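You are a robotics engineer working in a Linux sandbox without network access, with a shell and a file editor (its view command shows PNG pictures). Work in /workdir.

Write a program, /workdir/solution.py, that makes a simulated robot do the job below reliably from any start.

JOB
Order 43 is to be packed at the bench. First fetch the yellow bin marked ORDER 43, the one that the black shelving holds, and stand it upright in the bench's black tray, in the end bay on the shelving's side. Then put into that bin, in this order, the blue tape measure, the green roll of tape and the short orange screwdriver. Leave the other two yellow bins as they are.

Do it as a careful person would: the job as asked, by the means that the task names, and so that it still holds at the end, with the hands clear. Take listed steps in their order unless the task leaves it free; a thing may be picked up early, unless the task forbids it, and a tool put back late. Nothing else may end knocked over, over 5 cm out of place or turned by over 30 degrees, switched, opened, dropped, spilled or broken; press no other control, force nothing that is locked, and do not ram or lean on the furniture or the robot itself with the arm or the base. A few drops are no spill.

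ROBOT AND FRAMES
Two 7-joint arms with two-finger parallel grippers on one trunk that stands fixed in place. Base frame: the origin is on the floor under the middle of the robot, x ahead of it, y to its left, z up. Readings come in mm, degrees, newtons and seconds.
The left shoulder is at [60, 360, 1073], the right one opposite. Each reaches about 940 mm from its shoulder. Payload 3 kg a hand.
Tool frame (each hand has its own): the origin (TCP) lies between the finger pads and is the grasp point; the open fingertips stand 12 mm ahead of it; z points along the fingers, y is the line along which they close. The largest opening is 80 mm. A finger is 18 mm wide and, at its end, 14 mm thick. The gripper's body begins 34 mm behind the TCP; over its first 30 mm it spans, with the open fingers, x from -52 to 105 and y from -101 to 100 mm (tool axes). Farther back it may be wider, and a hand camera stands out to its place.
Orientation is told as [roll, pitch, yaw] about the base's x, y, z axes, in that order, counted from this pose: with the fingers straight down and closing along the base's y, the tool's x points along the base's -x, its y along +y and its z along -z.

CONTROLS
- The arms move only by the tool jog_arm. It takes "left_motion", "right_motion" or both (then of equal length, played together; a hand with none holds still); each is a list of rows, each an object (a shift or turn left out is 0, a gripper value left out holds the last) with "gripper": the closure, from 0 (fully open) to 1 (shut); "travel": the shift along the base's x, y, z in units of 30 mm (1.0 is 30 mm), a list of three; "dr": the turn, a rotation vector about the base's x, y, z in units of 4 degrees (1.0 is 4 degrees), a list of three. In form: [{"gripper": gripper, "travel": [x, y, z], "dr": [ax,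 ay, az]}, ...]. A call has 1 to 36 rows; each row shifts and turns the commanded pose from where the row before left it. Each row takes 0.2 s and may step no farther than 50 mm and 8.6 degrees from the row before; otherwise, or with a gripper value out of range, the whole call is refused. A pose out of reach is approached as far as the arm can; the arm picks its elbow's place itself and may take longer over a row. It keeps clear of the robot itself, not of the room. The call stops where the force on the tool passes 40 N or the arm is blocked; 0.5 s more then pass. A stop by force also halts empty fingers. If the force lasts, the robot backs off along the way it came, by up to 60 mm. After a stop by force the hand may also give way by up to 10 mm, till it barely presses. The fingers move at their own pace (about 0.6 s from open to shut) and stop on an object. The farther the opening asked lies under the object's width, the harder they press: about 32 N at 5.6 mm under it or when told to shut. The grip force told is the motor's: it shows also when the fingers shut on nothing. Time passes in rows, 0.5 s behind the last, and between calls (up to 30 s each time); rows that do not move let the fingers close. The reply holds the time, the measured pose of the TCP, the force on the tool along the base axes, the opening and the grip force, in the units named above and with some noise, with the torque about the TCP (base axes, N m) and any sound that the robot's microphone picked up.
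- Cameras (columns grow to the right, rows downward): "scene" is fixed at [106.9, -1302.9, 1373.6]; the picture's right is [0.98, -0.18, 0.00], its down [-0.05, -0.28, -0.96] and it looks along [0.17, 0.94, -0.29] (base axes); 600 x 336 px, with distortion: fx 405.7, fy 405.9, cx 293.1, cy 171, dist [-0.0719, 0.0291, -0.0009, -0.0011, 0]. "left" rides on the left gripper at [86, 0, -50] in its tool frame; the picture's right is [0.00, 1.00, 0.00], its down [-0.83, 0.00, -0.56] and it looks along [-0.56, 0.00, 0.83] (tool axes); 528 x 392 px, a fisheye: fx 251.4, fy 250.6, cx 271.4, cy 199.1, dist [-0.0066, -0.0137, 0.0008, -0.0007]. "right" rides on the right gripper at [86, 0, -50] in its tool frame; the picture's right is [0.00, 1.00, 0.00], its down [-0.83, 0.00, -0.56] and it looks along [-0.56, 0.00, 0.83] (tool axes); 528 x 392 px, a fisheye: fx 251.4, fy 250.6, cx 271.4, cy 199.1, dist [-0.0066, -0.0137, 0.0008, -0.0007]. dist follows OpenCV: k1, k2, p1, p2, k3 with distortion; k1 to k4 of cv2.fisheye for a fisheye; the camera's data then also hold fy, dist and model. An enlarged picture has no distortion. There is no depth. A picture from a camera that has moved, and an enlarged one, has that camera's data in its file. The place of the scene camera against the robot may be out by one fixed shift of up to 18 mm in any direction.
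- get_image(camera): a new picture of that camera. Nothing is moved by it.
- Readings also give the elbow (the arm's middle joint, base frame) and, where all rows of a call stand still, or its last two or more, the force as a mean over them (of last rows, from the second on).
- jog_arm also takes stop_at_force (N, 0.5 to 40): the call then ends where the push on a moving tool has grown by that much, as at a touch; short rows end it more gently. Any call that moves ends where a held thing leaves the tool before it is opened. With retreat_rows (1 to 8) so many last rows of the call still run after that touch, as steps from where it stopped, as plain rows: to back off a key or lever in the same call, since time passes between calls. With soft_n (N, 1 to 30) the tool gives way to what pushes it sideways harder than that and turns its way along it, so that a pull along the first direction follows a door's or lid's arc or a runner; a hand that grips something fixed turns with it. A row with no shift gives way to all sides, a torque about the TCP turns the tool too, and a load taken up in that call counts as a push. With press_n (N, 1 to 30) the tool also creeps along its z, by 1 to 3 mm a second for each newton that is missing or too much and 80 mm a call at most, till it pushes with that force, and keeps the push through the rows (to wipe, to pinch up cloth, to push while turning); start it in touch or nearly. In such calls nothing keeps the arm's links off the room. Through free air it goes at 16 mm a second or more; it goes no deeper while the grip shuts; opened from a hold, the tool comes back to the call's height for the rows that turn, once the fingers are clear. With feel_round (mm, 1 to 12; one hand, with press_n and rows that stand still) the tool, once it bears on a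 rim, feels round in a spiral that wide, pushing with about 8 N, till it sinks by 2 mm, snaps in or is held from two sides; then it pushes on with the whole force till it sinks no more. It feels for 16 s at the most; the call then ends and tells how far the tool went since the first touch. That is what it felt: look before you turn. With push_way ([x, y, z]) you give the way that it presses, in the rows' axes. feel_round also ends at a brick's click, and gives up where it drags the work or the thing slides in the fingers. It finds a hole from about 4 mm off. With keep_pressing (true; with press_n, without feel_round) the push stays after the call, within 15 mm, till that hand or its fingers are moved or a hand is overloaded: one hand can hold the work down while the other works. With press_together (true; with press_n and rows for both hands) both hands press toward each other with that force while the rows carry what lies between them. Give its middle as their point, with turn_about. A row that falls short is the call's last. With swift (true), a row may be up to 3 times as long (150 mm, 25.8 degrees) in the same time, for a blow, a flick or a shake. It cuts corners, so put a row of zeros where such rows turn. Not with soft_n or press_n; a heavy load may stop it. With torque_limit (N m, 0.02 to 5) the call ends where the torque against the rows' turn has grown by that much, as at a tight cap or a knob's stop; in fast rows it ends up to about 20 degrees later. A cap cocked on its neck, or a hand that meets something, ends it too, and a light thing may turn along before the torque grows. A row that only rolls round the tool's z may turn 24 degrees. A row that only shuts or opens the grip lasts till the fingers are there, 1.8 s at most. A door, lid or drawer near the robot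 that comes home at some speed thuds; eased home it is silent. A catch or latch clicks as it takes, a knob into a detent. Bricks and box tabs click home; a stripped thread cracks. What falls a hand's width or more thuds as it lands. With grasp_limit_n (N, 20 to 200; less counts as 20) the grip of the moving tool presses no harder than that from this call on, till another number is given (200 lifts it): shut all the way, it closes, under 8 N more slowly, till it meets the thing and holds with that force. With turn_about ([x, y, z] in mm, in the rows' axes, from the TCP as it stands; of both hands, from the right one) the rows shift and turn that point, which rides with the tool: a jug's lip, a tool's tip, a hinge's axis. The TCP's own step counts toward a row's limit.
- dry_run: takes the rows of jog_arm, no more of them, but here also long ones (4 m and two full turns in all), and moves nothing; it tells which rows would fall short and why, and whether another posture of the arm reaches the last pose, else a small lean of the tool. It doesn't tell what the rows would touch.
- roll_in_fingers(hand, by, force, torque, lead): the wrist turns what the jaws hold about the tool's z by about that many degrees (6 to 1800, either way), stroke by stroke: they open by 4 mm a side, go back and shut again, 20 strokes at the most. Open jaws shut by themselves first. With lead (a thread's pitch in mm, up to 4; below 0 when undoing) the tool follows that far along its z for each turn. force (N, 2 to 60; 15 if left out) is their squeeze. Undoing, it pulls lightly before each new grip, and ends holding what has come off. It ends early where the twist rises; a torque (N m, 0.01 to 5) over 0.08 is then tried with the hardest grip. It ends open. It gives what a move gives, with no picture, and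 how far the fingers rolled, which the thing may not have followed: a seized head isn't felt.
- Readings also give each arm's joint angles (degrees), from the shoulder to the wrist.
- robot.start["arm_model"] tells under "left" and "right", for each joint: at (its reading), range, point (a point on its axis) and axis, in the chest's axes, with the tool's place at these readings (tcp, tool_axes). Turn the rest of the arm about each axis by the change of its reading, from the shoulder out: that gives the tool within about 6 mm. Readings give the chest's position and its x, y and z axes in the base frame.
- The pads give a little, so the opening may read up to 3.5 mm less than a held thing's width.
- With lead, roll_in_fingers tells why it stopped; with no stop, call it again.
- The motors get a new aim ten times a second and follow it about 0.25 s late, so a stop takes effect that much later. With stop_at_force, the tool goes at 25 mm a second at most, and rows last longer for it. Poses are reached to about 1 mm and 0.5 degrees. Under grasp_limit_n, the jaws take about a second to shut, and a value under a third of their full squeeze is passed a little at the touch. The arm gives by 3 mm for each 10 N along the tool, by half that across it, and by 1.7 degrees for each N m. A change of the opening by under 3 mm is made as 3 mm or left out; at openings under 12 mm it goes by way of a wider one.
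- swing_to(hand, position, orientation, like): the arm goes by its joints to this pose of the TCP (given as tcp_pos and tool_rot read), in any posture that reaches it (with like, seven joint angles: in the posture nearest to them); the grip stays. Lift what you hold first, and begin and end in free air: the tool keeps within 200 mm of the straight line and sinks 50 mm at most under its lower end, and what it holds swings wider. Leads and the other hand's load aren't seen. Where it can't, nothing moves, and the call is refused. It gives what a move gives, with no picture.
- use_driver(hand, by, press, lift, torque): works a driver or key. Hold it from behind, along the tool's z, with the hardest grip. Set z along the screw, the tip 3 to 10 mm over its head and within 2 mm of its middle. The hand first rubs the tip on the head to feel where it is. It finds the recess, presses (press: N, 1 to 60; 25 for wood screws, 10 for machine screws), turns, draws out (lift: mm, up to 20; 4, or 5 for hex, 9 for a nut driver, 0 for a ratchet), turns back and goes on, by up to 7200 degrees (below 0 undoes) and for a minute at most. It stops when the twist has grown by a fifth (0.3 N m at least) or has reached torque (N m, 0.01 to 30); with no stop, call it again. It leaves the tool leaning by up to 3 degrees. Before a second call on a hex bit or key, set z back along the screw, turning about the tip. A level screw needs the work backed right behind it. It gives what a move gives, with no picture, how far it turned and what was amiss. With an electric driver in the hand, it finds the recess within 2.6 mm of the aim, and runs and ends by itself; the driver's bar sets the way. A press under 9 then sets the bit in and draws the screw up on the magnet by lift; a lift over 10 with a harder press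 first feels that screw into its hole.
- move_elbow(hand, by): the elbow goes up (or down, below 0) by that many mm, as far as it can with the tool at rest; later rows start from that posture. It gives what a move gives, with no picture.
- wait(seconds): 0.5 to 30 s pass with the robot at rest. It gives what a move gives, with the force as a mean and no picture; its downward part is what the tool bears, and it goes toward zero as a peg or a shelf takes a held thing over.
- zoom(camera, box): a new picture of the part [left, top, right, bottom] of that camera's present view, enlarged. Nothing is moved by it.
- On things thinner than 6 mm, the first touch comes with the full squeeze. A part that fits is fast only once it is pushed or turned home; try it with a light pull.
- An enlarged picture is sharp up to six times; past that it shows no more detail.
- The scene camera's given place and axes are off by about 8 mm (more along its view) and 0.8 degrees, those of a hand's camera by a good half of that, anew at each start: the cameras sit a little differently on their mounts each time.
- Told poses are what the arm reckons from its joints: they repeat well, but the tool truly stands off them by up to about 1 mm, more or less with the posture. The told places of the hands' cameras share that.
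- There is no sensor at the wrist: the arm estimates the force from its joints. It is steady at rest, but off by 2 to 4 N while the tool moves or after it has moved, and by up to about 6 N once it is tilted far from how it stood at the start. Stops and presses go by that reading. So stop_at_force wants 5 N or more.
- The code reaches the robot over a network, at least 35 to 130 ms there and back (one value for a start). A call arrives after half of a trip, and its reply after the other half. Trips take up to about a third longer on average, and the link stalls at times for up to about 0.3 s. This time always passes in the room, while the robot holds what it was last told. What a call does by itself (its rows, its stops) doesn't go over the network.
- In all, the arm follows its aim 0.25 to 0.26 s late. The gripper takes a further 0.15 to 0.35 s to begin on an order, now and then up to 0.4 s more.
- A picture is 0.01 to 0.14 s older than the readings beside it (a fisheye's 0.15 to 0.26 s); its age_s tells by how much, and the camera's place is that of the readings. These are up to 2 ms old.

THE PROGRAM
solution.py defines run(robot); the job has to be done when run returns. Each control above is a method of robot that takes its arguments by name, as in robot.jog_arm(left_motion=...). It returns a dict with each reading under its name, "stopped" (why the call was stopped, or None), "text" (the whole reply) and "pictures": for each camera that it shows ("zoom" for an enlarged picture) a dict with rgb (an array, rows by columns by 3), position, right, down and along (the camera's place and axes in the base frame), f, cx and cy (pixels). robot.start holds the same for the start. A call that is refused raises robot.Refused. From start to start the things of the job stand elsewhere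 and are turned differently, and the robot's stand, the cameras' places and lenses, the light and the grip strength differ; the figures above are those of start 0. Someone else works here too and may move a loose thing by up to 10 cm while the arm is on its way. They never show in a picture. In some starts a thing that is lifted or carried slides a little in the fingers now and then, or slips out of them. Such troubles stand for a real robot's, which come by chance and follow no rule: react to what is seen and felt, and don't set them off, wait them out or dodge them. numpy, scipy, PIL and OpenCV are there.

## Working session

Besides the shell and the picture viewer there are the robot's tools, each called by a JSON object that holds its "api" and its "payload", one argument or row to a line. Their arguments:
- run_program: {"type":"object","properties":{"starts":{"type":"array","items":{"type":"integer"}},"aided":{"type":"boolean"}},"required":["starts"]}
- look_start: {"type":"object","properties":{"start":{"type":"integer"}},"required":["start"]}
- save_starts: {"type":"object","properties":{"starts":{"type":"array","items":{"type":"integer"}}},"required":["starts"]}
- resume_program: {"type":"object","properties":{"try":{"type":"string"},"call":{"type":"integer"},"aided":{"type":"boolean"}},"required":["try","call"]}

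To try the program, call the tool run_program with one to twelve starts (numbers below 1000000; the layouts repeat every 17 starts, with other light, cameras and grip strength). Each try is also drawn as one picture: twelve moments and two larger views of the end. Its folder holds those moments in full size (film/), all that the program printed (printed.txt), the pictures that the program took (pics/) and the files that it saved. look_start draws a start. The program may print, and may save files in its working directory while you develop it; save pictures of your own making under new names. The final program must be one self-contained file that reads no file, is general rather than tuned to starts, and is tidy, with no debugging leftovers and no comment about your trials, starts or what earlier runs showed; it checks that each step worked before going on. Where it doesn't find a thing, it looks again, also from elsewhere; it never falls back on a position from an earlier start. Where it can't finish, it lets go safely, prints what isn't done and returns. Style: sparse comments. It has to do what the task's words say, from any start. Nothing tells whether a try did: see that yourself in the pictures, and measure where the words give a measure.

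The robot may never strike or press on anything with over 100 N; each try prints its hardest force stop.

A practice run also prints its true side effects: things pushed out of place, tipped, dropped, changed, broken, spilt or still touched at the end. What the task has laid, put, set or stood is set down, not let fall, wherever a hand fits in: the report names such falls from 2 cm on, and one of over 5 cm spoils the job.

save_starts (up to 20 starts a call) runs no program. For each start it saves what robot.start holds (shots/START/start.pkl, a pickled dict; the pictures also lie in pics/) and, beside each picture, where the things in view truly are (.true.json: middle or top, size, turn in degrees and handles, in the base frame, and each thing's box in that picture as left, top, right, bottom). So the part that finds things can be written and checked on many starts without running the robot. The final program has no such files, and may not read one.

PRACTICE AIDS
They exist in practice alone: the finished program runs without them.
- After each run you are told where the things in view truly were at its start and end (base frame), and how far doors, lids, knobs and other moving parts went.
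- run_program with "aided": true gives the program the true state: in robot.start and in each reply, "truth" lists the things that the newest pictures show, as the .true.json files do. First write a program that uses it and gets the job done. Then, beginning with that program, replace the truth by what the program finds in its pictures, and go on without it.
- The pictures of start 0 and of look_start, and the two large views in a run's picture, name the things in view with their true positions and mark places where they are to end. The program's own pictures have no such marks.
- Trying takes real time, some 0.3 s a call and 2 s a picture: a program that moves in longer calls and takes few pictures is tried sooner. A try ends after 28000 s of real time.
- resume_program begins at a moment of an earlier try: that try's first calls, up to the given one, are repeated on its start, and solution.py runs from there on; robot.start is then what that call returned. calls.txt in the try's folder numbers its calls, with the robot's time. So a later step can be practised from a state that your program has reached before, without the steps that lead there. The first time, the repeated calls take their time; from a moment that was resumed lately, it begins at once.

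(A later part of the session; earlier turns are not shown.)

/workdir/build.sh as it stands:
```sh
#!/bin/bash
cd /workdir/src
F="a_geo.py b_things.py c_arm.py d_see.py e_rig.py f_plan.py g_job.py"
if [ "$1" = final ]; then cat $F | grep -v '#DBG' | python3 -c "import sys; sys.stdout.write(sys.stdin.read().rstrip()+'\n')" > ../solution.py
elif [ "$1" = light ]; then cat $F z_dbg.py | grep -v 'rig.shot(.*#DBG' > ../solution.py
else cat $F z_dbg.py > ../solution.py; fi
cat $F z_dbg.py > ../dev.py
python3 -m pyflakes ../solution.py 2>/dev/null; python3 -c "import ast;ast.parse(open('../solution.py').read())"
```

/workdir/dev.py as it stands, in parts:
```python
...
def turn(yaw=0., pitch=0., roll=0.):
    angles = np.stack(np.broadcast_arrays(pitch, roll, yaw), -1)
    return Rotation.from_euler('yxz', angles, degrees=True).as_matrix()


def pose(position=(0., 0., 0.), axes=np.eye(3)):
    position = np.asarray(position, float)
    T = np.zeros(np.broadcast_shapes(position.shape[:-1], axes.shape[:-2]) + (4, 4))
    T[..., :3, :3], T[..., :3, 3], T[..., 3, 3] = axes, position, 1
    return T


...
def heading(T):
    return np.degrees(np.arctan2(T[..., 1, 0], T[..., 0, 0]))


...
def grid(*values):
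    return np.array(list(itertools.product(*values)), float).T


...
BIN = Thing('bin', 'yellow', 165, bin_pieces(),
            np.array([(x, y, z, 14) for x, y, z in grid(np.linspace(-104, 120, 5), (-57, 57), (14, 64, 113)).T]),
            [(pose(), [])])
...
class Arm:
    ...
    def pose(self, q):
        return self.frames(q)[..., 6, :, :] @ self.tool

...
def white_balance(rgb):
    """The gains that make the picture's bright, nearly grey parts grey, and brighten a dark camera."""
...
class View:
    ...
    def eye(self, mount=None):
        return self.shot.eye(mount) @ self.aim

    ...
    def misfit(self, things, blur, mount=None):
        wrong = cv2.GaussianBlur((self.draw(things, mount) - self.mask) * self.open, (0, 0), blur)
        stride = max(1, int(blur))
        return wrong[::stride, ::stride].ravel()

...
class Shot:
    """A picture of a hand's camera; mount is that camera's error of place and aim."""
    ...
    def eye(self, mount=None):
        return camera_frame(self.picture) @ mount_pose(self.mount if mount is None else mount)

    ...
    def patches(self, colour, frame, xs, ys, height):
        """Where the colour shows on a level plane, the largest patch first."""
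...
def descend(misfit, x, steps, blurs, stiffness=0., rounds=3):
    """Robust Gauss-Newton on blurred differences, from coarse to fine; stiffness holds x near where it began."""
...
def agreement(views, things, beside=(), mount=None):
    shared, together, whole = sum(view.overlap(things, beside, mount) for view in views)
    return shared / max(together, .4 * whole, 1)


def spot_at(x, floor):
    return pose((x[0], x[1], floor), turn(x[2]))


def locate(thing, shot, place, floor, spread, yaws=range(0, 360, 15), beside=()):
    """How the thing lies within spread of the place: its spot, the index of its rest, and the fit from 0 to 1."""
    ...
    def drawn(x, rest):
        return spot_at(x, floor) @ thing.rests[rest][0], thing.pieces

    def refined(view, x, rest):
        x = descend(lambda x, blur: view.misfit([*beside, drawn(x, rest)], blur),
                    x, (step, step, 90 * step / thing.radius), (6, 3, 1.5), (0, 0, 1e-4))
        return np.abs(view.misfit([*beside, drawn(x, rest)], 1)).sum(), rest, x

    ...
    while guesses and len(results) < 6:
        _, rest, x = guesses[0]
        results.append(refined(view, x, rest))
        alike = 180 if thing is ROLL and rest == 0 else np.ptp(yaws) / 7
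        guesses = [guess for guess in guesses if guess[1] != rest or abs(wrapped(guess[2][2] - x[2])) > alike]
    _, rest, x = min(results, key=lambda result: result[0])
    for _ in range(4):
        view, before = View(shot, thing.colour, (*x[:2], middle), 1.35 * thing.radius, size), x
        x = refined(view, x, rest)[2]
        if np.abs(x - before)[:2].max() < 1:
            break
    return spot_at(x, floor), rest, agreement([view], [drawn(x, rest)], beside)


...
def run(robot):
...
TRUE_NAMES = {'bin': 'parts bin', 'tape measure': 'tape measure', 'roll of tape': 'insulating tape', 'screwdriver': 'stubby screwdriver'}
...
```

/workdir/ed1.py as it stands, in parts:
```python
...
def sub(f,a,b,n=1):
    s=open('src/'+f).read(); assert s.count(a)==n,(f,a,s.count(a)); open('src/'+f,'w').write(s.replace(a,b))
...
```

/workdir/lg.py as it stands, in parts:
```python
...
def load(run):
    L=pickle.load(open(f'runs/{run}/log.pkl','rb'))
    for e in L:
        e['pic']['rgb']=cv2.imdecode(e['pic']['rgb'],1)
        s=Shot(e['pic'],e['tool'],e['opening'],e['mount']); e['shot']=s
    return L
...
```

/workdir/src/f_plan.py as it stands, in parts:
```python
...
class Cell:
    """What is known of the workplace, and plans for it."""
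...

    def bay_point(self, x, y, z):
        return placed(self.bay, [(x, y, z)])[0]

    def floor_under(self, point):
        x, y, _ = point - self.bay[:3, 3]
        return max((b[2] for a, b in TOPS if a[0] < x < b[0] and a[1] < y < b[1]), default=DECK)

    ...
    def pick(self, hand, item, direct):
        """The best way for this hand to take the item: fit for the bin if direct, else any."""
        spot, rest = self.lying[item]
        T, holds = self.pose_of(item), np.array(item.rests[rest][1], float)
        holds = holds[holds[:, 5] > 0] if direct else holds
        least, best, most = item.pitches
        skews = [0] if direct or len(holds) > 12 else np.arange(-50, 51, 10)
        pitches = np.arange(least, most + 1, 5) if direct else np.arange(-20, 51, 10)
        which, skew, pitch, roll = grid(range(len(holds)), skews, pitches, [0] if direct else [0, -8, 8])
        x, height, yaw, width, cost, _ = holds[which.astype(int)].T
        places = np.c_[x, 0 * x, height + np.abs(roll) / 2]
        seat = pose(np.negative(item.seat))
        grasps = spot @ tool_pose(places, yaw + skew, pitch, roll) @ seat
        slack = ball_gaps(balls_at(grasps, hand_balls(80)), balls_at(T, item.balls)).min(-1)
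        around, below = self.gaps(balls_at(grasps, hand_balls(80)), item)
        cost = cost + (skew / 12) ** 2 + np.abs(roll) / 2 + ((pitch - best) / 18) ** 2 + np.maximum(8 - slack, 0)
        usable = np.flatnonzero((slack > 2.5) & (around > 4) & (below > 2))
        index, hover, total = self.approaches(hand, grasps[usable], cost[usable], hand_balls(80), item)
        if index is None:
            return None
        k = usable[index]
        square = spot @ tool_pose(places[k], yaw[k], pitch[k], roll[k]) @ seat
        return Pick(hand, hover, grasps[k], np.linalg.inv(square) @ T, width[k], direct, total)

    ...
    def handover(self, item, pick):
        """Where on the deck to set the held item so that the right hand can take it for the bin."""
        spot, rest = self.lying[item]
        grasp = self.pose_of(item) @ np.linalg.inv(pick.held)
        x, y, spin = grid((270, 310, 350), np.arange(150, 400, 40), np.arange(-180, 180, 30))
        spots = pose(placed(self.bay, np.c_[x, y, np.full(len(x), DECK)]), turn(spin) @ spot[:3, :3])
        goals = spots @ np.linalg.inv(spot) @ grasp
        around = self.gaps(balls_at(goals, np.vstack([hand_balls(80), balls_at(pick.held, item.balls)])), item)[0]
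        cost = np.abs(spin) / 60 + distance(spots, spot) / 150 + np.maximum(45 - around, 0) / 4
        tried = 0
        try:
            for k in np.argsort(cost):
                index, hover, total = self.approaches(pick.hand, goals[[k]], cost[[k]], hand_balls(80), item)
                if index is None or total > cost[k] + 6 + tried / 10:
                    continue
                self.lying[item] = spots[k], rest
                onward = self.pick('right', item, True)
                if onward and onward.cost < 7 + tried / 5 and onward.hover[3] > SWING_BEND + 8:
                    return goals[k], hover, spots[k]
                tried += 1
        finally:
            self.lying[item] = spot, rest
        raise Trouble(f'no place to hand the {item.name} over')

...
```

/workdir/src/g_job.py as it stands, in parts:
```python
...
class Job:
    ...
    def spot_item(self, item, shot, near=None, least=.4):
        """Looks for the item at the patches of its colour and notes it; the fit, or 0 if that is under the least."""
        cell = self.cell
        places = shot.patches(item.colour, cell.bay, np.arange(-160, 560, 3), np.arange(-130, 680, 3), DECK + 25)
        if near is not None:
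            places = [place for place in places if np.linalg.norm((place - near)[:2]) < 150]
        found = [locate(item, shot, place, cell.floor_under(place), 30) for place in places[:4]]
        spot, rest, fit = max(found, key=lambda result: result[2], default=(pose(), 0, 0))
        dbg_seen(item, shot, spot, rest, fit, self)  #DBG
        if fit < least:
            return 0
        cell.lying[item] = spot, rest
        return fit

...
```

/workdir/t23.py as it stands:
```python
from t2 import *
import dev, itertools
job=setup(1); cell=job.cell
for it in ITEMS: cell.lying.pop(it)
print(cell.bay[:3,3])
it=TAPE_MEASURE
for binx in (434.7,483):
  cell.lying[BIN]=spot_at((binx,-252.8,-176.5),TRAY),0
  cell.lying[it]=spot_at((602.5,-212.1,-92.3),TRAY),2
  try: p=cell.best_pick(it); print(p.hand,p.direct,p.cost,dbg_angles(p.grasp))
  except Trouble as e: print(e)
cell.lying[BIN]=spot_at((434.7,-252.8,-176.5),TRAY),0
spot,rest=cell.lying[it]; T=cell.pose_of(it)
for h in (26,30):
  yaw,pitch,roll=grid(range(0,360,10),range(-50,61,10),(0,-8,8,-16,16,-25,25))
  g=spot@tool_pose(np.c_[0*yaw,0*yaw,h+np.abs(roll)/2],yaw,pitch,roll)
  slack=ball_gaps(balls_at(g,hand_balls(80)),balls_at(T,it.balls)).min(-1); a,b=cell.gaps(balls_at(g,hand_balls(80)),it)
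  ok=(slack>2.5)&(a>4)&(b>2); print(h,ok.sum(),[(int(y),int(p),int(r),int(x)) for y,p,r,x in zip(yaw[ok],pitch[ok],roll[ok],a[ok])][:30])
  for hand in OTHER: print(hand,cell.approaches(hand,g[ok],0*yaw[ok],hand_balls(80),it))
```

```bash
cd /workdir; export OMP_NUM_THREADS=1 OPENBLAS_NUM_THREADS=1; cp dev.py dev_old.py; cat > ed11.py <<'EOF'
from ed1 import sub
sub('f_plan.py', "else np.arange(-20, 51, 10)", "else np.arange(-30, 51, 10)")
sub('f_plan.py', "        which, skew, pitch, roll = grid(range(len(holds)), skews, pitches, [0] if direct else [0, -8, 8])", "        which, skew, pitch, roll = grid(range(len(holds)), skews, pitches, [0] if direct else range(-16, 17, 8))")
sub('f_plan.py', "turn(spin) @ spot[:3, :3])", "turn(spin + heading(spot)))")
sub('d_see.py', '''def spot_at(x, floor):
    return pose((x[0], x[1], floor), turn(x[2]))
''', '''def spot_at(values, floor):
    """From x, y and yaw, and for a thing that lies propped up also its lift, pitch and roll."""
    x, y, yaw, lift, pitch, roll = np.r_[values, 0, 0, 0][:6]
    return pose((x, y, floor + lift), turn(yaw, pitch, roll))
''')
sub('d_see.py', '''        x = descend(lambda x, blur: view.misfit([*beside, drawn(x, rest)], blur),
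                    x, (step, step, 90 * step / thing.radius), (6, 3, 1.5), (0, 0, 1e-4))
''', '''        steps = step * np.array([1, 1, 90 / thing.radius, 2, 3, 3])
        x = descend(lambda x, blur: view.misfit([*beside, drawn(x, rest)], blur),
                    x, steps[:len(x)], (6, 3, 1.5), (0, 0, 1e-4, STIFF[0], STIFF[1], STIFF[1])[:len(x)])
''')
sub('d_see.py', '''        x = refined(view, x, rest)[2]
        if np.abs(x - before)[:2].max() < 1:
            break
''', '''        wrong, _, x = refined(view, x, rest)
        if np.abs(x - before)[:2].max() < 1:
            break
    if thing is not BIN and agreement([view], [drawn(x, rest)]) < STIFF[2]:
        propped = min((refined(view, np.r_[x, 0, 0, 0], rest) for _, rest, x in results), key=lambda result: result[0])
        if propped[0] < STIFF[3] * wrong:
            _, rest, x = refined(view, propped[2], propped[1])
''')
sub('d_see.py', "def spot_at(", "STIFF = [.02, .002, .7, .7]\ndef spot_at(")
EOF
python3 ed11.py; ./build.sh light
cat > t24.py <<'EOF'
# 6-dof fits on logged item shots
import sys,glob,pickle,cv2,numpy as np, dev as M
from multiprocessing import Pool
def one(d):
    cv2.setNumThreads(1); run=d.split('/')[1]; out=[]
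    n=int(run.split('start')[1])
    for e in pickle.load(open(d,'rb')):
        it=[i for i in M.ITEMS if e['tag']=='seen '+i.name]
        if not it: continue
        it=it[0]; t=[t for t in e['truth'] or [] if t['name']==M.TRUE_NAMES[it.name]]
        if not t or e['extra'][2]>.75: continue
        t=t[0]; rgb=cv2.imdecode(e['pic']['rgb'],1)
        if int(run[:3])<21: rgb=np.minimum(rgb*M.white_balance(pickle.load(open(f'shots/{n}/start.pkl','rb'))['pictures'][e['hand']]['rgb']),255)
        sh=M.Shot(dict(e['pic'],rgb=rgb),e['tool'],e['opening'],e['mount']); sh.in_front=e['in_front']
        cell=M.Cell(None); cell.bay=e['bay']; c=np.array(t['centre'])
        pl=[p for p in sh.patches(it.colour,cell.bay,np.arange(-160,560,3),np.arange(-130,680,3),M.DECK+25) if np.linalg.norm((p-c)[:2])<80]
        if not pl: continue
        o=[]
        for thr in (0,.75):
            M.STIFF[2]=thr
            s,r,fit=M.locate(it,sh,pl[0],cell.floor_under(pl[0]),30); T=s@it.rests[r][0]
            o.append((T[:3,3]-c,np.degrees(np.arccos(T[2,2])),np.degrees(np.arccos(s[2,2])),fit,r))
        out.append((it.name[:4],run,e['n'],int(np.linalg.norm(sh.eye()[:3,3]-c)),t['tilt'],o))
    return out
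if len(sys.argv)>2: M.STIFF[:]=eval(sys.argv[2])
R=sum(Pool(2).map(one,sorted(sum((glob.glob(f'runs/{p}*/log.pkl') for p in sys.argv[1].split(',')),[]))),[])
print(len(R))
for r in R:
    a,b=r[5]
    if b[2]>0 or r[4]%90 not in (0,1,2,3,4,5,6,89,88,87,86): print(r[:5],'3dof',a[0],'fit %.2f r%d'%a[3:],'| 6dof',b[0],'tilt %.0f lean %.0f fit %.2f r%d'%b[1:])
EOF
time python3 t24.py 017,021,022,023
```

```text
120
('tape', '017_start1', 105, 342, 104) 3dof [ 13.8  -7.1 -10. ] fit 0.68 r1 | 6dof [ 1.9 -0.6 -0.1] tilt 103 lean 19 fit 0.85 r1
('tape', '017_start1', 108, 160, 104) 3dof [ 10.1   0.8 -10. ] fit 0.72 r1 | 6dof [-1.2 -2.3  3.2] tilt 103 lean 20 fit 0.86 r1
('tape', '017_start1', 111, 124, 104) 3dof [  8.4   4.1 -10. ] fit 0.69 r1 | 6dof [-1.  -3.4  3. ] tilt 102 lean 20 fit 0.87 r1
('tape', '017_start13', 62, 150, 1) 3dof [ 1.9 -1.6  0.3] fit 0.69 r0 | 6dof [ 1.9 -1.6  0.3] tilt 0 lean 0 fit 0.69 r0
('tape', '017_start3', 76, 244, 1) 3dof [-1.1 -0.4  0.3] fit 0.84 r0 | 6dof [-1.1 -0.4  0.3] tilt 0 lean 0 fit 0.84 r0
('tape', '017_start3', 85, 302, 1) 3dof [ -1.8  41.6 -17. ] fit 0.62 r2 | 6dof [ -5.4  32.1 -13.9] tilt 75 lean 21 fit 0.64 r1
('tape', '017_start3', 100, 374, 1) 3dof [-0.8  1.   0.3] fit 0.64 r0 | 6dof [-0.8  1.   0.3] tilt 0 lean 0 fit 0.64 r0
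('tape', '017_start9', 61, 179, 1) 3dof [0.6 0.3 0.3] fit 0.79 r0 | 6dof [0.6 0.3 0.3] tilt 0 lean 0 fit 0.79 r0
('tape', '021_start1', 57, 405, 1) 3dof [-1.  -0.1  0.3] fit 0.70 r0 | 6dof [-1.  -0.1  0.3] tilt 0 lean 0 fit 0.70 r0
('tape', '021_start115', 62, 146, 1) 3dof [0.6 1.7 0.3] fit 0.68 r0 | 6dof [0.6 1.7 0.3] tilt 0 lean 0 fit 0.68 r0
('roll', '021_start127', 57, 354, 0) 3dof [-1.3  1.4  0.5] fit 0.61 r0 | 6dof [-1.3  1.4  0.5] tilt 0 lean 0 fit 0.61 r0
('tape', '022_start200', 59, 172, 1) 3dof [0.8 0.8 0.3] fit 0.70 r0 | 6dof [0.8 0.8 0.3] tilt 0 lean 0 fit 0.70 r0
('tape', '022_start200', 62, 138, 1) 3dof [0.9 1.1 0.3] fit 0.54 r0 | 6dof [-1.2  3.1  2.9] tilt 8 lean 8 fit 0.70 r0
('roll', '022_start202', 57, 312, 0) 3dof [1.4 1.7 0.5] fit 0.74 r0 | 6dof [1.4 1.7 0.5] tilt 0 lean 0 fit 0.74 r0
('tape', '022_start203', 110, 142, 1) 3dof [ 0.9 -0.6  0.3] fit 0.73 r0 | 6dof [ 0.9 -0.6  0.3] tilt 0 lean 0 fit 0.73 r0
('tape', '022_start204', 90, 175, 0) 3dof [-1.2  0.7  0.3] fit 0.68 r0 | 6dof [-1.2  0.7  0.3] tilt 0 lean 0 fit 0.68 r0
('tape', '022_start204', 93, 142, 0) 3dof [-1.4  0.8  0.3] fit 0.65 r0 | 6dof [-1.4  0.8  0.3] tilt 0 lean 0 fit 0.65 r0
('tape', '022_start210', 60, 174, 1) 3dof [-1.   1.1  0.3] fit 0.63 r0 | 6dof [-1.   1.1  0.3] tilt 0 lean 0 fit 0.63 r0
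('roll', '022_start211', 57, 313, 0) 3dof [2.2 1.7 0.5] fit 0.75 r0 | 6dof [2.2 1.7 0.5] tilt 0 lean 0 fit 0.75 r0
('tape', '023_start212', 60, 152, 1) 3dof [ 2.2 -1.8  0.3] fit 0.72 r0 | 6dof [ 2.2 -1.8  0.3] tilt 0 lean 0 fit 0.72 r0
('tape', '023_start213', 57, 184, 1) 3dof [1.4 1.8 0.3] fit 0.74 r0 | 6dof [1.4 1.8 0.3] tilt 0 lean 0 fit 0.74 r0
('tape', '023_start213', 86, 347, 67) 3dof [ 12.9  -7.  -12. ] fit 0.55 r2 | 6dof [0.2 2.6 1.5] tilt 67 lean 23 fit 0.86 r2
('tape', '023_start213', 91, 162, 67) 3dof [ 5.9  1.  -2. ] fit 0.58 r2 | 6dof [ 3.9 -2.2  3.5] tilt 73 lean 22 fit 0.79 r2
('tape', '023_start213', 97, 166, 67) 3dof [  7.2   3.4 -12. ] fit 0.67 r2 | 6dof [-1.1 -2.7  3.1] tilt 116 lean 26 fit 0.81 r2
('tape', '023_start213', 101, 158, 67) 3dof [  2.2  -3.8 -12. ] fit 0.53 r1 | 6dof [ 5.7 -1.   1.6] tilt 86 lean 10 fit 0.80 r2
('tape', '023_start213', 105, 162, 67) 3dof [  2.   -2.2 -12. ] fit 0.43 r1 | 6dof [ 3.8 -0.4  2.3] tilt 75 lean 16 fit 0.76 r2
('tape', '023_start213', 113, 156, 67) 3dof [ 12.   -2.6 -12. ] fit 0.59 r2 | 6dof [ 0.2 -0.1  1.2] tilt 67 lean 23 fit 0.92 r2
('tape', '023_start213', 116, 118, 67) 3dof [ 20.   -0.9 -12. ] fit 0.47 r1 | 6dof [-0.2 -0.   1. ] tilt 66 lean 24 fit 0.91 r2
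('tape', '023_start213', 120, 230, 67) 3dof [18.2 16.   5.3] fit 0.57 r0 | 6dof [ 0.4  0.  -0.2] tilt 67 lean 23 fit 0.87 r2
('tape', '023_start213', 124, 346, 67) 3dof [ 13.5  -6.9 -12. ] fit 0.55 r2 | 6dof [ 1.6  0.5 -1.1] tilt 67 lean 23 fit 0.85 r2
('tape', '023_start213', 131, 361, 67) 3dof [  9.4 -10.4 -12. ] fit 0.57 r2 | 6dof [ 1.  -0.5 -0.6] tilt 67 lean 23 fit 0.84 r2
('tape', '023_start213', 135, 154, 67) 3dof [ 10.7  -2.6 -12. ] fit 0.63 r2 | 6dof [-0.2 -0.1  1.7] tilt 66 lean 24 fit 0.91 r2
('tape', '023_start213', 138, 119, 67) 3dof [ 17.5  -0.3 -12. ] fit 0.51 r1 | 6dof [ 0.1 -0.1  1.1] tilt 66 lean 24 fit 0.92 r2
('tape', '023_start213', 146, 164, 67) 3dof [ 4.1 -2.1 -2. ] fit 0.53 r1 | 6dof [ 2.4 -1.9  2.5] tilt 69 lean 24 fit 0.76 r2
('tape', '023_start213', 149, 137, 67) 3dof [ 4.3  1.4 -2. ] fit 0.45 r2 | 6dof [1.7 0.1 1.2] tilt 67 lean 23 fit 0.71 r2
('scre', '023_start213', 251, 368, 22) 3dof [ 0.6  1.  -0.5] fit 0.70 r0 | 6dof [ 0.6  1.  -0.5] tilt 5 lean 0 fit 0.70 r0
('roll', '023_start215', 83, 342, 0) 3dof [-1.3  0.7  0.5] fit 0.69 r0 | 6dof [-1.3  0.7  0.5] tilt 0 lean 0 fit 0.69 r0
('tape', '023_start217', 55, 190, 1) 3dof [ 0.5 -0.6  0.3] fit 0.68 r0 | 6dof [ 0.5 -0.6  0.3] tilt 0 lean 0 fit 0.68 r0
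('tape', '023_start217', 58, 156, 1) 3dof [ 0.9 -0.5  0.3] fit 0.67 r0 | 6dof [ 0.9 -0.5  0.3] tilt 0 lean 0 fit 0.67 r0
('tape', '023_start222', 77, 148, 1) 3dof [-0.8  1.1  0.3] fit 0.74 r0 | 6dof [-0.8  1.1  0.3] tilt 0 lean 0 fit 0.74 r0
('roll', '023_start228', 52, 310, 0) 3dof [2.6 1.4 0.5] fit 0.72 r0 | 6dof [2.6 1.4 0.5] tilt 0 lean 0 fit 0.72 r0/workdir/t24.py:22: RuntimeWarning: invalid value encountered in arccos
  o.append((T[:3,3]-c,np.degrees(np.arccos(T[2,2])),np.degrees(np.arccos(s[2,2])),fit,r))

real	1m28.413s
user	2m46.311s
sys	0m0.598s
```

```bash
cd /workdir; export OMP_NUM_THREADS=1 OPENBLAS_NUM_THREADS=1; cat > ed12.py <<'EOF'
from ed1 import sub
sub('d_see.py', "STIFF = [.02, .002, .7, .7]\n", "")
sub('d_see.py', "STIFF[0], STIFF[1], STIFF[1])", ".02, .002, .002)")
sub('d_see.py', "< STIFF[2]:", "< .75:")
sub('d_see.py', "STIFF[3] * wrong", ".7 * wrong")
sub('f_plan.py', '''    def bay_point(self, x, y, z):''', '''    def on_bench(self, spot):
        x, y, _ = (spot - self.bay)[:3, 3]
        return x < 505 and y > -105

    def bay_point(self, x, y, z):''')
sub('g_job.py', '''        spot, rest, fit = max(found, key=lambda result: result[2], default=(pose(), 0, 0))
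''', '''        found = [result for result in found if cell.on_bench(result[0])]
        spot, rest, fit = max(found, key=lambda result: result[2], default=(pose(), 0, 0))
''')
sub('g_job.py', "np.arange(-160, 560, 3), np.arange(-130, 680, 3)", "np.arange(-160, 540, 3), np.arange(-115, 680, 3)")
EOF
python3 ed12.py; ./build.sh light; python3 - <<'EOF'
import pickle,json,glob
import numpy as np
f=glob.glob('shots/1/pics/*scene*.true.json')[0]
for t in json.load(open(f)) if isinstance(json.load(open(f)),list) else json.load(open(f))['things']:
    if any(k in t['name'] for k in ('bench','deck','tray','table')): print({k:v for k,v in t.items() if k!='box'})
EOF
python3 t23.py | head -3; python3 t21.py 0 2 5 9 | cut -c1-150
```

```text
{'name': 'right tray bay', 'top': [483.0, -256.0, 814.0], 'size': [158.0, 326.0], 'yaw': -90.0}
[ 483. -256.    0.]
right False 22.87783320764998 [167.7 -20.    0. ]
the tape measure lies where no hand can take it
0 tape  [r relay] top 85 legs 1 [r D] gate [275. 100.] under 90 room 53 top 54 legs 3 q [21, 44, -2, 74, -14, 68, -65]
0 roll  [r D] gate [275. 100.] under 90 room 49 top 54 legs 2 q [21, 48, -1, 72, -19, 69, -61]
0 scre  [l relay] top 89 legs 1 [r D] gate [275. 100.] under 90 room 52 top 54 legs 3 q [22, 50, -1, 69, -24, 73, -59]
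2 tape  [r D] gate [275. 100.] under 90 room 47 top 54 legs 2 q [56, 42, -50, 97, 31, 59, -94]
2 roll  [l relay] top 89 legs 1 [r D] gate [275. 100.] under 90 room 49 top 54 legs 2 q [17, 35, 1, 94, -23, 60, -59]
2 scre  [r relay] top 85 legs 1 [r D] gate [275. 100.] under 90 room 53 top 55 legs 2 q [18, 35, 1, 91, -27, 65, -57]
5 tape  [r D] gate [275. 100.] under 90 room 53 top 100 legs 4 q [18, 32, 0, 93, -21, 63, -61]
5 roll  [l relay] top 78 legs 4 [r D] gate [275. 100.] under 90 room 49 top 79 legs 3 q [17, 35, 1, 93, -23, 60, -59]
5 scre  [r D] gate [275. 100.] under 90 room 52 top 54 legs 1 q [16, 33, 2, 94, -20, 60, -61]
9 tape  [r relay] top 85 legs 1 [r D] gate [275. 100.] under 90 room 53 top 79 legs 2 q [57, 44, -49, 93, 14, 61, -82]
9 roll  [r D] gate [275. 100.] under 90 room 50 top 80 legs 2 q [17, 35, 1, 93, -23, 60, -59]
9 scre  [l relay] top 69 legs 1 [r D] gate [275. 100.] under 90 room 52 top 54 legs 3 q [18, 37, 1, 91, -27, 63, -56]
```

{"api": "run_program", "payload": {
  "starts": [229,230,231,232,233,234,235,236,237,238,239,240],
  "aided": true
}}

```text
start 229: the program ran to its end; ended at 344 s after 196 calls; force stops 0; side effects: tape measure was let fall 5 cm into its place; picture: runs/024_start229/film.png
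truly, at the start (base frame, mm): parts bin middle [120.0, -833.0, 1061.0], turned -179.0 degrees; right tray bay top [433.0, -306.0, 814.0], turned -90.0 degrees; tape measure middle [801.0, -51.0, 859.0], turned -85.0 degrees; yellow bin top [120.0, -819.0, 1002.0], turned -179.0 degrees; insulating tape middle [667.0, 98.0, 835.0], turned 62.0 degrees; stubby screwdriver middle [870.0, 24.0, 842.0], turned -116.0 degrees
truly, at the end (base frame, mm): parts bin middle [433.0, -305.0, 877.0], turned 90.0 degrees; right tray bay top [433.0, -306.0, 814.0], turned -90.0 degrees; tape measure middle [374.0, -328.0, 834.0], turned 98.0 degrees; yellow bin top [447.0, -305.0, 818.0], turned 90.0 degrees; insulating tape middle [667.0, 98.0, 835.0], turned 62.0 degrees; stubby screwdriver middle [870.0, 24.0, 842.0], turned -116.0 degrees; tare key middle [273.0, 550.0, 869.0], slid to -0.0 (shut 0.0, open 2.0)
truly, parts that move: tare key slides from 0 (shut) to 2 (open) mm: -0 at the start, -0 to -0 on the way, -0 at the end; clamp lever turns from 0 (shut) to 75 (open) degrees: 0 at the start, 0 to 0 on the way, 0 at the end; tablet holder slides from 0 (shut) to 60 (open) mm: -0 at the start, -0 to -0 on the way, -0 at the end
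Trouble: the tape measure met something on its way into the bin.
Trouble: the tape measure lies where no hand can take it.
Trouble: the tape measure lies where no hand can take it.
Not in place: tape measure, roll of tape, screwdriver.

start 230: the program ran to its end; ended at 333 s after 196 calls; force stops 0; side effects: none; picture: runs/024_start230/film.png
truly, at the start (base frame, mm): parts bin middle [120.0, -833.0, 1061.0], turned -179.0 degrees; right tray bay top [433.0, -306.0, 814.0], turned -90.0 degrees; tape measure middle [843.0, -157.0, 859.0], turned 104.0 degrees; yellow bin top [120.0, -819.0, 1002.0], turned -179.0 degrees; insulating tape middle [690.0, -61.0, 835.0], turned -9.0 degrees; stubby screwdriver middle [882.0, 35.0, 842.0], turned -110.0 degrees
truly, at the end (base frame, mm): parts bin middle [433.0, -304.0, 877.0], turned 90.0 degrees; right tray bay top [433.0, -306.0, 814.0], turned -90.0 degrees; tape measure middle [359.0, -323.0, 851.0], turned 90.0 degrees; yellow bin top [446.0, -304.0, 818.0], turned 90.0 degrees; insulating tape middle [441.0, -330.0, 827.0], turned -44.0 degrees; stubby screwdriver middle [442.0, -310.0, 853.0], turned 88.0 degrees
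truly, parts that move: tare key slides from 0 (shut) to 2 (open) mm: -0 at the start, -0 to -0 on the way, -0 at the end; clamp lever turns from 0 (shut) to 75 (open) degrees: 0 at the start, 0 to 0 on the way, 0 at the end; tablet holder slides from 0 (shut) to 60 (open) mm: -0 at the start, -0 to -0 on the way, -0 at the end
Order 43 is packed.

start 231: the program ran to its end; ended at 336 s after 194 calls; force stops 0; side effects: none; picture: runs/024_start231/film.png
truly, at the start (base frame, mm): parts bin middle [120.0, -833.0, 1061.0], turned -179.0 degrees; right tray bay top [433.0, -306.0, 814.0], turned -90.0 degrees; tape measure middle [698.0, -236.0, 859.0], turned -84.0 degrees; yellow bin top [120.0, -819.0, 1002.0], turned -179.0 degrees; insulating tape middle [665.0, 45.0, 835.0], turned 119.0 degrees; stubby screwdriver middle [887.0, -19.0, 842.0], turned 58.0 degrees
truly, at the end (base frame, mm): parts bin middle [435.0, -302.0, 877.0], turned 90.0 degrees; right tray bay top [433.0, -306.0, 814.0], turned -90.0 degrees; tape measure middle [362.0, -320.0, 851.0], turned 90.0 degrees; yellow bin top [448.0, -302.0, 818.0], turned 90.0 degrees; insulating tape middle [446.0, -327.0, 827.0], turned -157.0 degrees; stubby screwdriver middle [446.0, -314.0, 849.0], turned 93.0 degrees; tare key middle [272.0, 550.0, 869.0], slid to -0.0 (shut 0.0, open 2.0)
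truly, parts that move: tare key slides from 0 (shut) to 2 (open) mm: -0 at the start, -0 to -0 on the way, -0 at the end; clamp lever turns from 0 (shut) to 75 (open) degrees: 0 at the start, 0 to 0 on the way, 0 at the end; tablet holder slides from 0 (shut) to 60 (open) mm: -0 at the start, -0 to -0 on the way, -0 at the end
Order 43 is packed.

start 232: the program ran to its end; ended at 301 s after 179 calls; force stops 0; side effects: none; picture: runs/024_start232/film.png
truly, at the start (base frame, mm): parts bin middle [120.0, -833.0, 1061.0], turned -179.0 degrees; right tray bay top [433.0, -306.0, 814.0], turned -90.0 degrees; tape measure middle [728.0, -198.0, 859.0], turned -177.0 degrees; yellow bin top [120.0, -819.0, 1002.0], turned -179.0 degrees; insulating tape middle [692.0, 29.0, 835.0], turned 5.0 degrees; stubby screwdriver middle [861.0, 45.0, 842.0], turned 141.0 degrees
truly, at the end (base frame, mm): parts bin middle [433.0, -309.0, 877.0], turned 89.0 degrees; right tray bay top [433.0, -306.0, 814.0], turned -90.0 degrees; tape measure middle [357.0, -328.0, 851.0], turned -90.0 degrees; yellow bin top [446.0, -309.0, 818.0], turned 89.0 degrees; insulating tape middle [439.0, -332.0, 827.0], turned -27.0 degrees; stubby screwdriver middle [439.0, -318.0, 850.0], turned 88.0 degrees
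truly, parts that move: tare key slides from 0 (shut) to 2 (open) mm: -0 at the start, -0 to -0 on the way, -0 at the end; clamp lever turns from 0 (shut) to 75 (open) degrees: 0 at the start, 0 to 0 on the way, 0 at the end; tablet holder slides from 0 (shut) to 60 (open) mm: -0 at the start, -0 to -0 on the way, -0 at the end
Order 43 is packed.

start 233: the program ran to its end; ended at 314 s after 182 calls; force stops 0; side effects: none; picture: runs/024_start233/film.png
truly, at the start (base frame, mm): parts bin middle [120.0, -833.0, 1061.0], turned -179.0 degrees; right tray bay top [433.0, -306.0, 814.0], turned -90.0 degrees; tape measure middle [856.0, -219.0, 859.0], turned 92.0 degrees; yellow bin top [120.0, -819.0, 1002.0], turned -179.0 degrees; insulating tape middle [867.0, 23.0, 835.0], turned -178.0 degrees; stubby screwdriver middle [697.0, -58.0, 842.0], turned 60.0 degrees
truly, at the end (base frame, mm): parts bin middle [434.0, -304.0, 877.0], turned 90.0 degrees; right tray bay top [433.0, -306.0, 814.0], turned -90.0 degrees; tape measure middle [359.0, -318.0, 851.0], turned -90.0 degrees; yellow bin top [447.0, -304.0, 818.0], turned 90.0 degrees; insulating tape middle [444.0, -328.0, 827.0], turned 68.0 degrees; stubby screwdriver middle [444.0, -314.0, 849.0], turned 88.0 degrees; tare key middle [272.0, 550.0, 869.0], slid to -0.0 (shut 0.0, open 2.0)
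truly, parts that move: tare key slides from 0 (shut) to 2 (open) mm: -0 at the start, -0 to -0 on the way, -0 at the end; clamp lever turns from 0 (shut) to 75 (open) degrees: 0 at the start, 0 to 0 on the way, 0 at the end; tablet holder slides from 0 (shut) to 60 (open) mm: -0 at the start, -0 to -0 on the way, -0 at the end
Order 43 is packed.

start 234: the program ran to its end; ended at 345 s after 200 calls; force stops 0; side effects: none; picture: runs/024_start234/film.png
truly, at the start (base frame, mm): parts bin middle [120.0, -783.0, 1061.0], turned -179.0 degrees; right tray bay top [433.0, -256.0, 814.0], turned -90.0 degrees; tape measure middle [709.0, -161.0, 859.0], turned 28.0 degrees; yellow bin top [120.0, -769.0, 1002.0], turned -179.0 degrees; insulating tape middle [839.0, 179.0, 835.0], turned 116.0 degrees; stubby screwdriver middle [898.0, 23.0, 842.0], turned 156.0 degrees
truly, at the end (base frame, mm): parts bin middle [432.0, -255.0, 877.0], turned 90.0 degrees; right tray bay top [433.0, -256.0, 814.0], turned -90.0 degrees; tape measure middle [357.0, -271.0, 851.0], turned 90.0 degrees; yellow bin top [446.0, -255.0, 818.0], turned 90.0 degrees; insulating tape middle [440.0, -279.0, 827.0], turned -15.0 degrees; stubby screwdriver middle [441.0, -266.0, 849.0], turned 89.0 degrees
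truly, parts that move: clamp lever turns from 0 (shut) to 75 (open) degrees: 0 at the start, 0 to 0 on the way, 0 at the end; tablet holder slides from 0 (shut) to 60 (open) mm: -0 at the start, -0 to -0 on the way, -0 at the end
Order 43 is packed.

start 235: the program ran to its end; ended at 246 s after 143 calls; force stops 0; side effects: none; picture: runs/024_start235/film.png
truly, at the start (base frame, mm): parts bin middle [120.0, -833.0, 1061.0], turned -179.0 degrees; right tray bay top [433.0, -306.0, 814.0], turned -90.0 degrees; tape measure middle [755.0, -7.0, 859.0], turned 28.0 degrees; yellow bin top [120.0, -819.0, 1002.0], turned -179.0 degrees; insulating tape middle [868.0, -71.0, 835.0], turned -98.0 degrees; stubby screwdriver middle [747.0, -80.0, 842.0], turned -6.0 degrees
truly, at the end (base frame, mm): parts bin middle [434.0, -303.0, 877.0], turned 90.0 degrees; right tray bay top [433.0, -306.0, 814.0], turned -90.0 degrees; tape measure middle [361.0, -322.0, 851.0], turned -90.0 degrees; yellow bin top [447.0, -303.0, 818.0], turned 90.0 degrees; insulating tape middle [443.0, -328.0, 827.0], turned 162.0 degrees; stubby screwdriver middle [443.0, -315.0, 849.0], turned 89.0 degrees; tare key middle [272.0, 550.0, 869.0], slid to -0.0 (shut 0.0, open 2.0)
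truly, parts that move: tare key slides from 0 (shut) to 2 (open) mm: -0 at the start, -0 to -0 on the way, -0 at the end; clamp lever turns from 0 (shut) to 75 (open) degrees: 0 at the start, 0 to 0 on the way, 0 at the end; tablet holder slides from 0 (shut) to 60 (open) mm: -0 at the start, -0 to -0 on the way, -0 at the end
Order 43 is packed.

start 236: the program ran to its end; ended at 261 s after 148 calls; force stops 0; side effects: none; picture: runs/024_start236/film.png
truly, at the start (base frame, mm): parts bin middle [120.0, -833.0, 1061.0], turned -179.0 degrees; right tray bay top [433.0, -306.0, 814.0], turned -90.0 degrees; tape measure middle [631.0, -190.0, 861.0], turned -148.0 degrees; yellow bin top [120.0, -819.0, 1002.0], turned -179.0 degrees; insulating tape middle [677.0, -27.0, 835.0], turned -33.0 degrees; stubby screwdriver middle [863.0, -83.0, 842.0], turned 120.0 degrees
truly, at the end (base frame, mm): parts bin middle [432.0, -306.0, 877.0], turned 90.0 degrees; right tray bay top [433.0, -306.0, 814.0], turned -90.0 degrees; tape measure middle [357.0, -328.0, 851.0], turned -91.0 degrees; yellow bin top [445.0, -306.0, 818.0], turned 90.0 degrees; insulating tape middle [440.0, -333.0, 827.0], turned -73.0 degrees; stubby screwdriver middle [440.0, -318.0, 851.0], turned 95.0 degrees; tare key middle [273.0, 550.0, 869.0], slid to -0.0 (shut 0.0, open 2.0)
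truly, parts that move: tare key slides from 0 (shut) to 2 (open) mm: -0 at the start, -0 to -0 on the way, -0 at the end; clamp lever turns from 0 (shut) to 75 (open) degrees: 0 at the start, 0 to 0 on the way, 0 at the end; tablet holder slides from 0 (shut) to 60 (open) mm: -0 at the start, -0 to -0 on the way, -0 at the end
Order 43 is packed.

start 237: the program ran to its end; ended at 371 s after 210 calls; force stops 0; side effects: none; picture: runs/024_start237/film.png
truly, at the start (base frame, mm): parts bin middle [170.0, -783.0, 1061.0], turned -179.0 degrees; right tray bay top [483.0, -256.0, 814.0], turned -90.0 degrees; tape measure middle [687.0, -150.0, 859.0], turned 103.0 degrees; insulating tape middle [882.0, 179.0, 835.0], turned 3.0 degrees; stubby screwdriver middle [681.0, -3.0, 842.0], turned 98.0 degrees
truly, at the end (base frame, mm): parts bin middle [484.0, -254.0, 877.0], turned 90.0 degrees; right tray bay top [483.0, -256.0, 814.0], turned -90.0 degrees; tape measure middle [410.0, -270.0, 851.0], turned -90.0 degrees; yellow bin top [497.0, -254.0, 818.0], turned 90.0 degrees; insulating tape middle [493.0, -277.0, 827.0], turned -119.0 degrees; stubby screwdriver middle [492.0, -263.0, 850.0], turned 94.0 degrees
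truly, parts that move: clamp lever turns from 0 (shut) to 75 (open) degrees: 0 at the start, 0 to 0 on the way, 0 at the end; tablet holder slides from 0 (shut) to 60 (open) mm: -0 at the start, -0 to -0 on the way, -0 at the end
Order 43 is packed.

start 238: the program ran to its end; ended at 325 s after 190 calls; force stops 0; side effects: none; picture: runs/024_start238/film.png
truly, at the start (base frame, mm): parts bin middle [170.0, -783.0, 1061.0], turned -179.0 degrees; right tray bay top [483.0, -256.0, 814.0], turned -90.0 degrees; tape measure middle [889.0, -117.0, 859.0], turned 85.0 degrees; yellow bin top [170.0, -769.0, 1002.0], turned -179.0 degrees; insulating tape middle [837.0, 17.0, 835.0], turned -8.0 degrees; stubby screwdriver middle [721.0, 172.0, 842.0], turned -127.0 degrees
truly, at the end (base frame, mm): parts bin middle [484.0, -253.0, 877.0], turned 90.0 degrees; right tray bay top [483.0, -256.0, 814.0], turned -90.0 degrees; tape measure middle [410.0, -270.0, 851.0], turned -91.0 degrees; yellow bin top [497.0, -253.0, 818.0], turned 90.0 degrees; insulating tape middle [494.0, -278.0, 827.0], turned -123.0 degrees; stubby screwdriver middle [494.0, -262.0, 853.0], turned 89.0 degrees
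truly, parts that move: clamp lever turns from 0 (shut) to 75 (open) degrees: 0 at the start, 0 to 0 on the way, 0 at the end; tablet holder slides from 0 (shut) to 60 (open) mm: -0 at the start, -0 to -0 on the way, -0 at the end
Order 43 is packed.

start 239: the program ran to its end; ended at 291 s after 168 calls; force stops 0; side effects: none; picture: runs/024_start239/film.png
truly, at the start (base frame, mm): parts bin middle [170.0, -783.0, 1061.0], turned -179.0 degrees; right tray bay top [483.0, -256.0, 814.0], turned -90.0 degrees; tape measure middle [906.0, -148.0, 859.0], turned 177.0 degrees; yellow bin top [170.0, -769.0, 1002.0], turned -179.0 degrees; insulating tape middle [816.0, -205.0, 835.0], turned 103.0 degrees; stubby screwdriver middle [730.0, -87.0, 842.0], turned -109.0 degrees
truly, at the end (base frame, mm): parts bin middle [484.0, -255.0, 877.0], turned 89.0 degrees; right tray bay top [483.0, -256.0, 814.0], turned -90.0 degrees; tape measure middle [409.0, -277.0, 851.0], turned 90.0 degrees; yellow bin top [497.0, -256.0, 818.0], turned 89.0 degrees; insulating tape middle [492.0, -282.0, 827.0], turned -150.0 degrees; stubby screwdriver middle [493.0, -265.0, 853.0], turned 90.0 degrees
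truly, parts that move: clamp lever turns from 0 (shut) to 75 (open) degrees: 0 at the start, 0 to 0 on the way, 0 at the end; tablet holder slides from 0 (shut) to 60 (open) mm: -0 at the start, -0 to -0 on the way, -0 at the end
Order 43 is packed.

start 240: the program ran to its end; ended at 345 s after 190 calls; force stops 0; side effects: none; picture: runs/024_start240/film.png
truly, at the start (base frame, mm): parts bin middle [120.0, -833.0, 1061.0], turned -179.0 degrees; right tray bay top [433.0, -306.0, 814.0], turned -90.0 degrees; tape measure middle [771.0, -76.0, 859.0], turned -138.0 degrees; insulating tape middle [832.0, 111.0, 835.0], turned -86.0 degrees; stubby screwdriver middle [637.0, 53.0, 842.0], turned -7.0 degrees
truly, at the end (base frame, mm): parts bin middle [432.0, -306.0, 877.0], turned 90.0 degrees; right tray bay top [433.0, -306.0, 814.0], turned -90.0 degrees; tape measure middle [358.0, -322.0, 851.0], turned -90.0 degrees; yellow bin top [445.0, -306.0, 818.0], turned 90.0 degrees; insulating tape middle [441.0, -328.0, 827.0], turned 152.0 degrees; stubby screwdriver middle [440.0, -314.0, 850.0], turned 91.0 degrees
truly, parts that move: tare key slides from 0 (shut) to 2 (open) mm: -0 at the start, -0 to -0 on the way, -0 at the end; clamp lever turns from 0 (shut) to 75 (open) degrees: 0 at the start, 0 to 0 on the way, 0 at the end; tablet holder slides from 0 (shut) to 60 (open) mm: -0 at the start, -0 to -0 on the way, -0 at the end; remote power key slides from 0 (shut) to 2 (open) mm: -0 at the start, -0 to -0 on the way, -0 at the end; lift key slides from 0 (shut) to 2 (open) mm: -0 at the start, -0 to -0 on the way, -0 at the end; down key slides from 0 (shut) to 2 (open) mm: -0 at the start, -0 to -0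 on the way, -0 at the end
Order 43 is packed.
```

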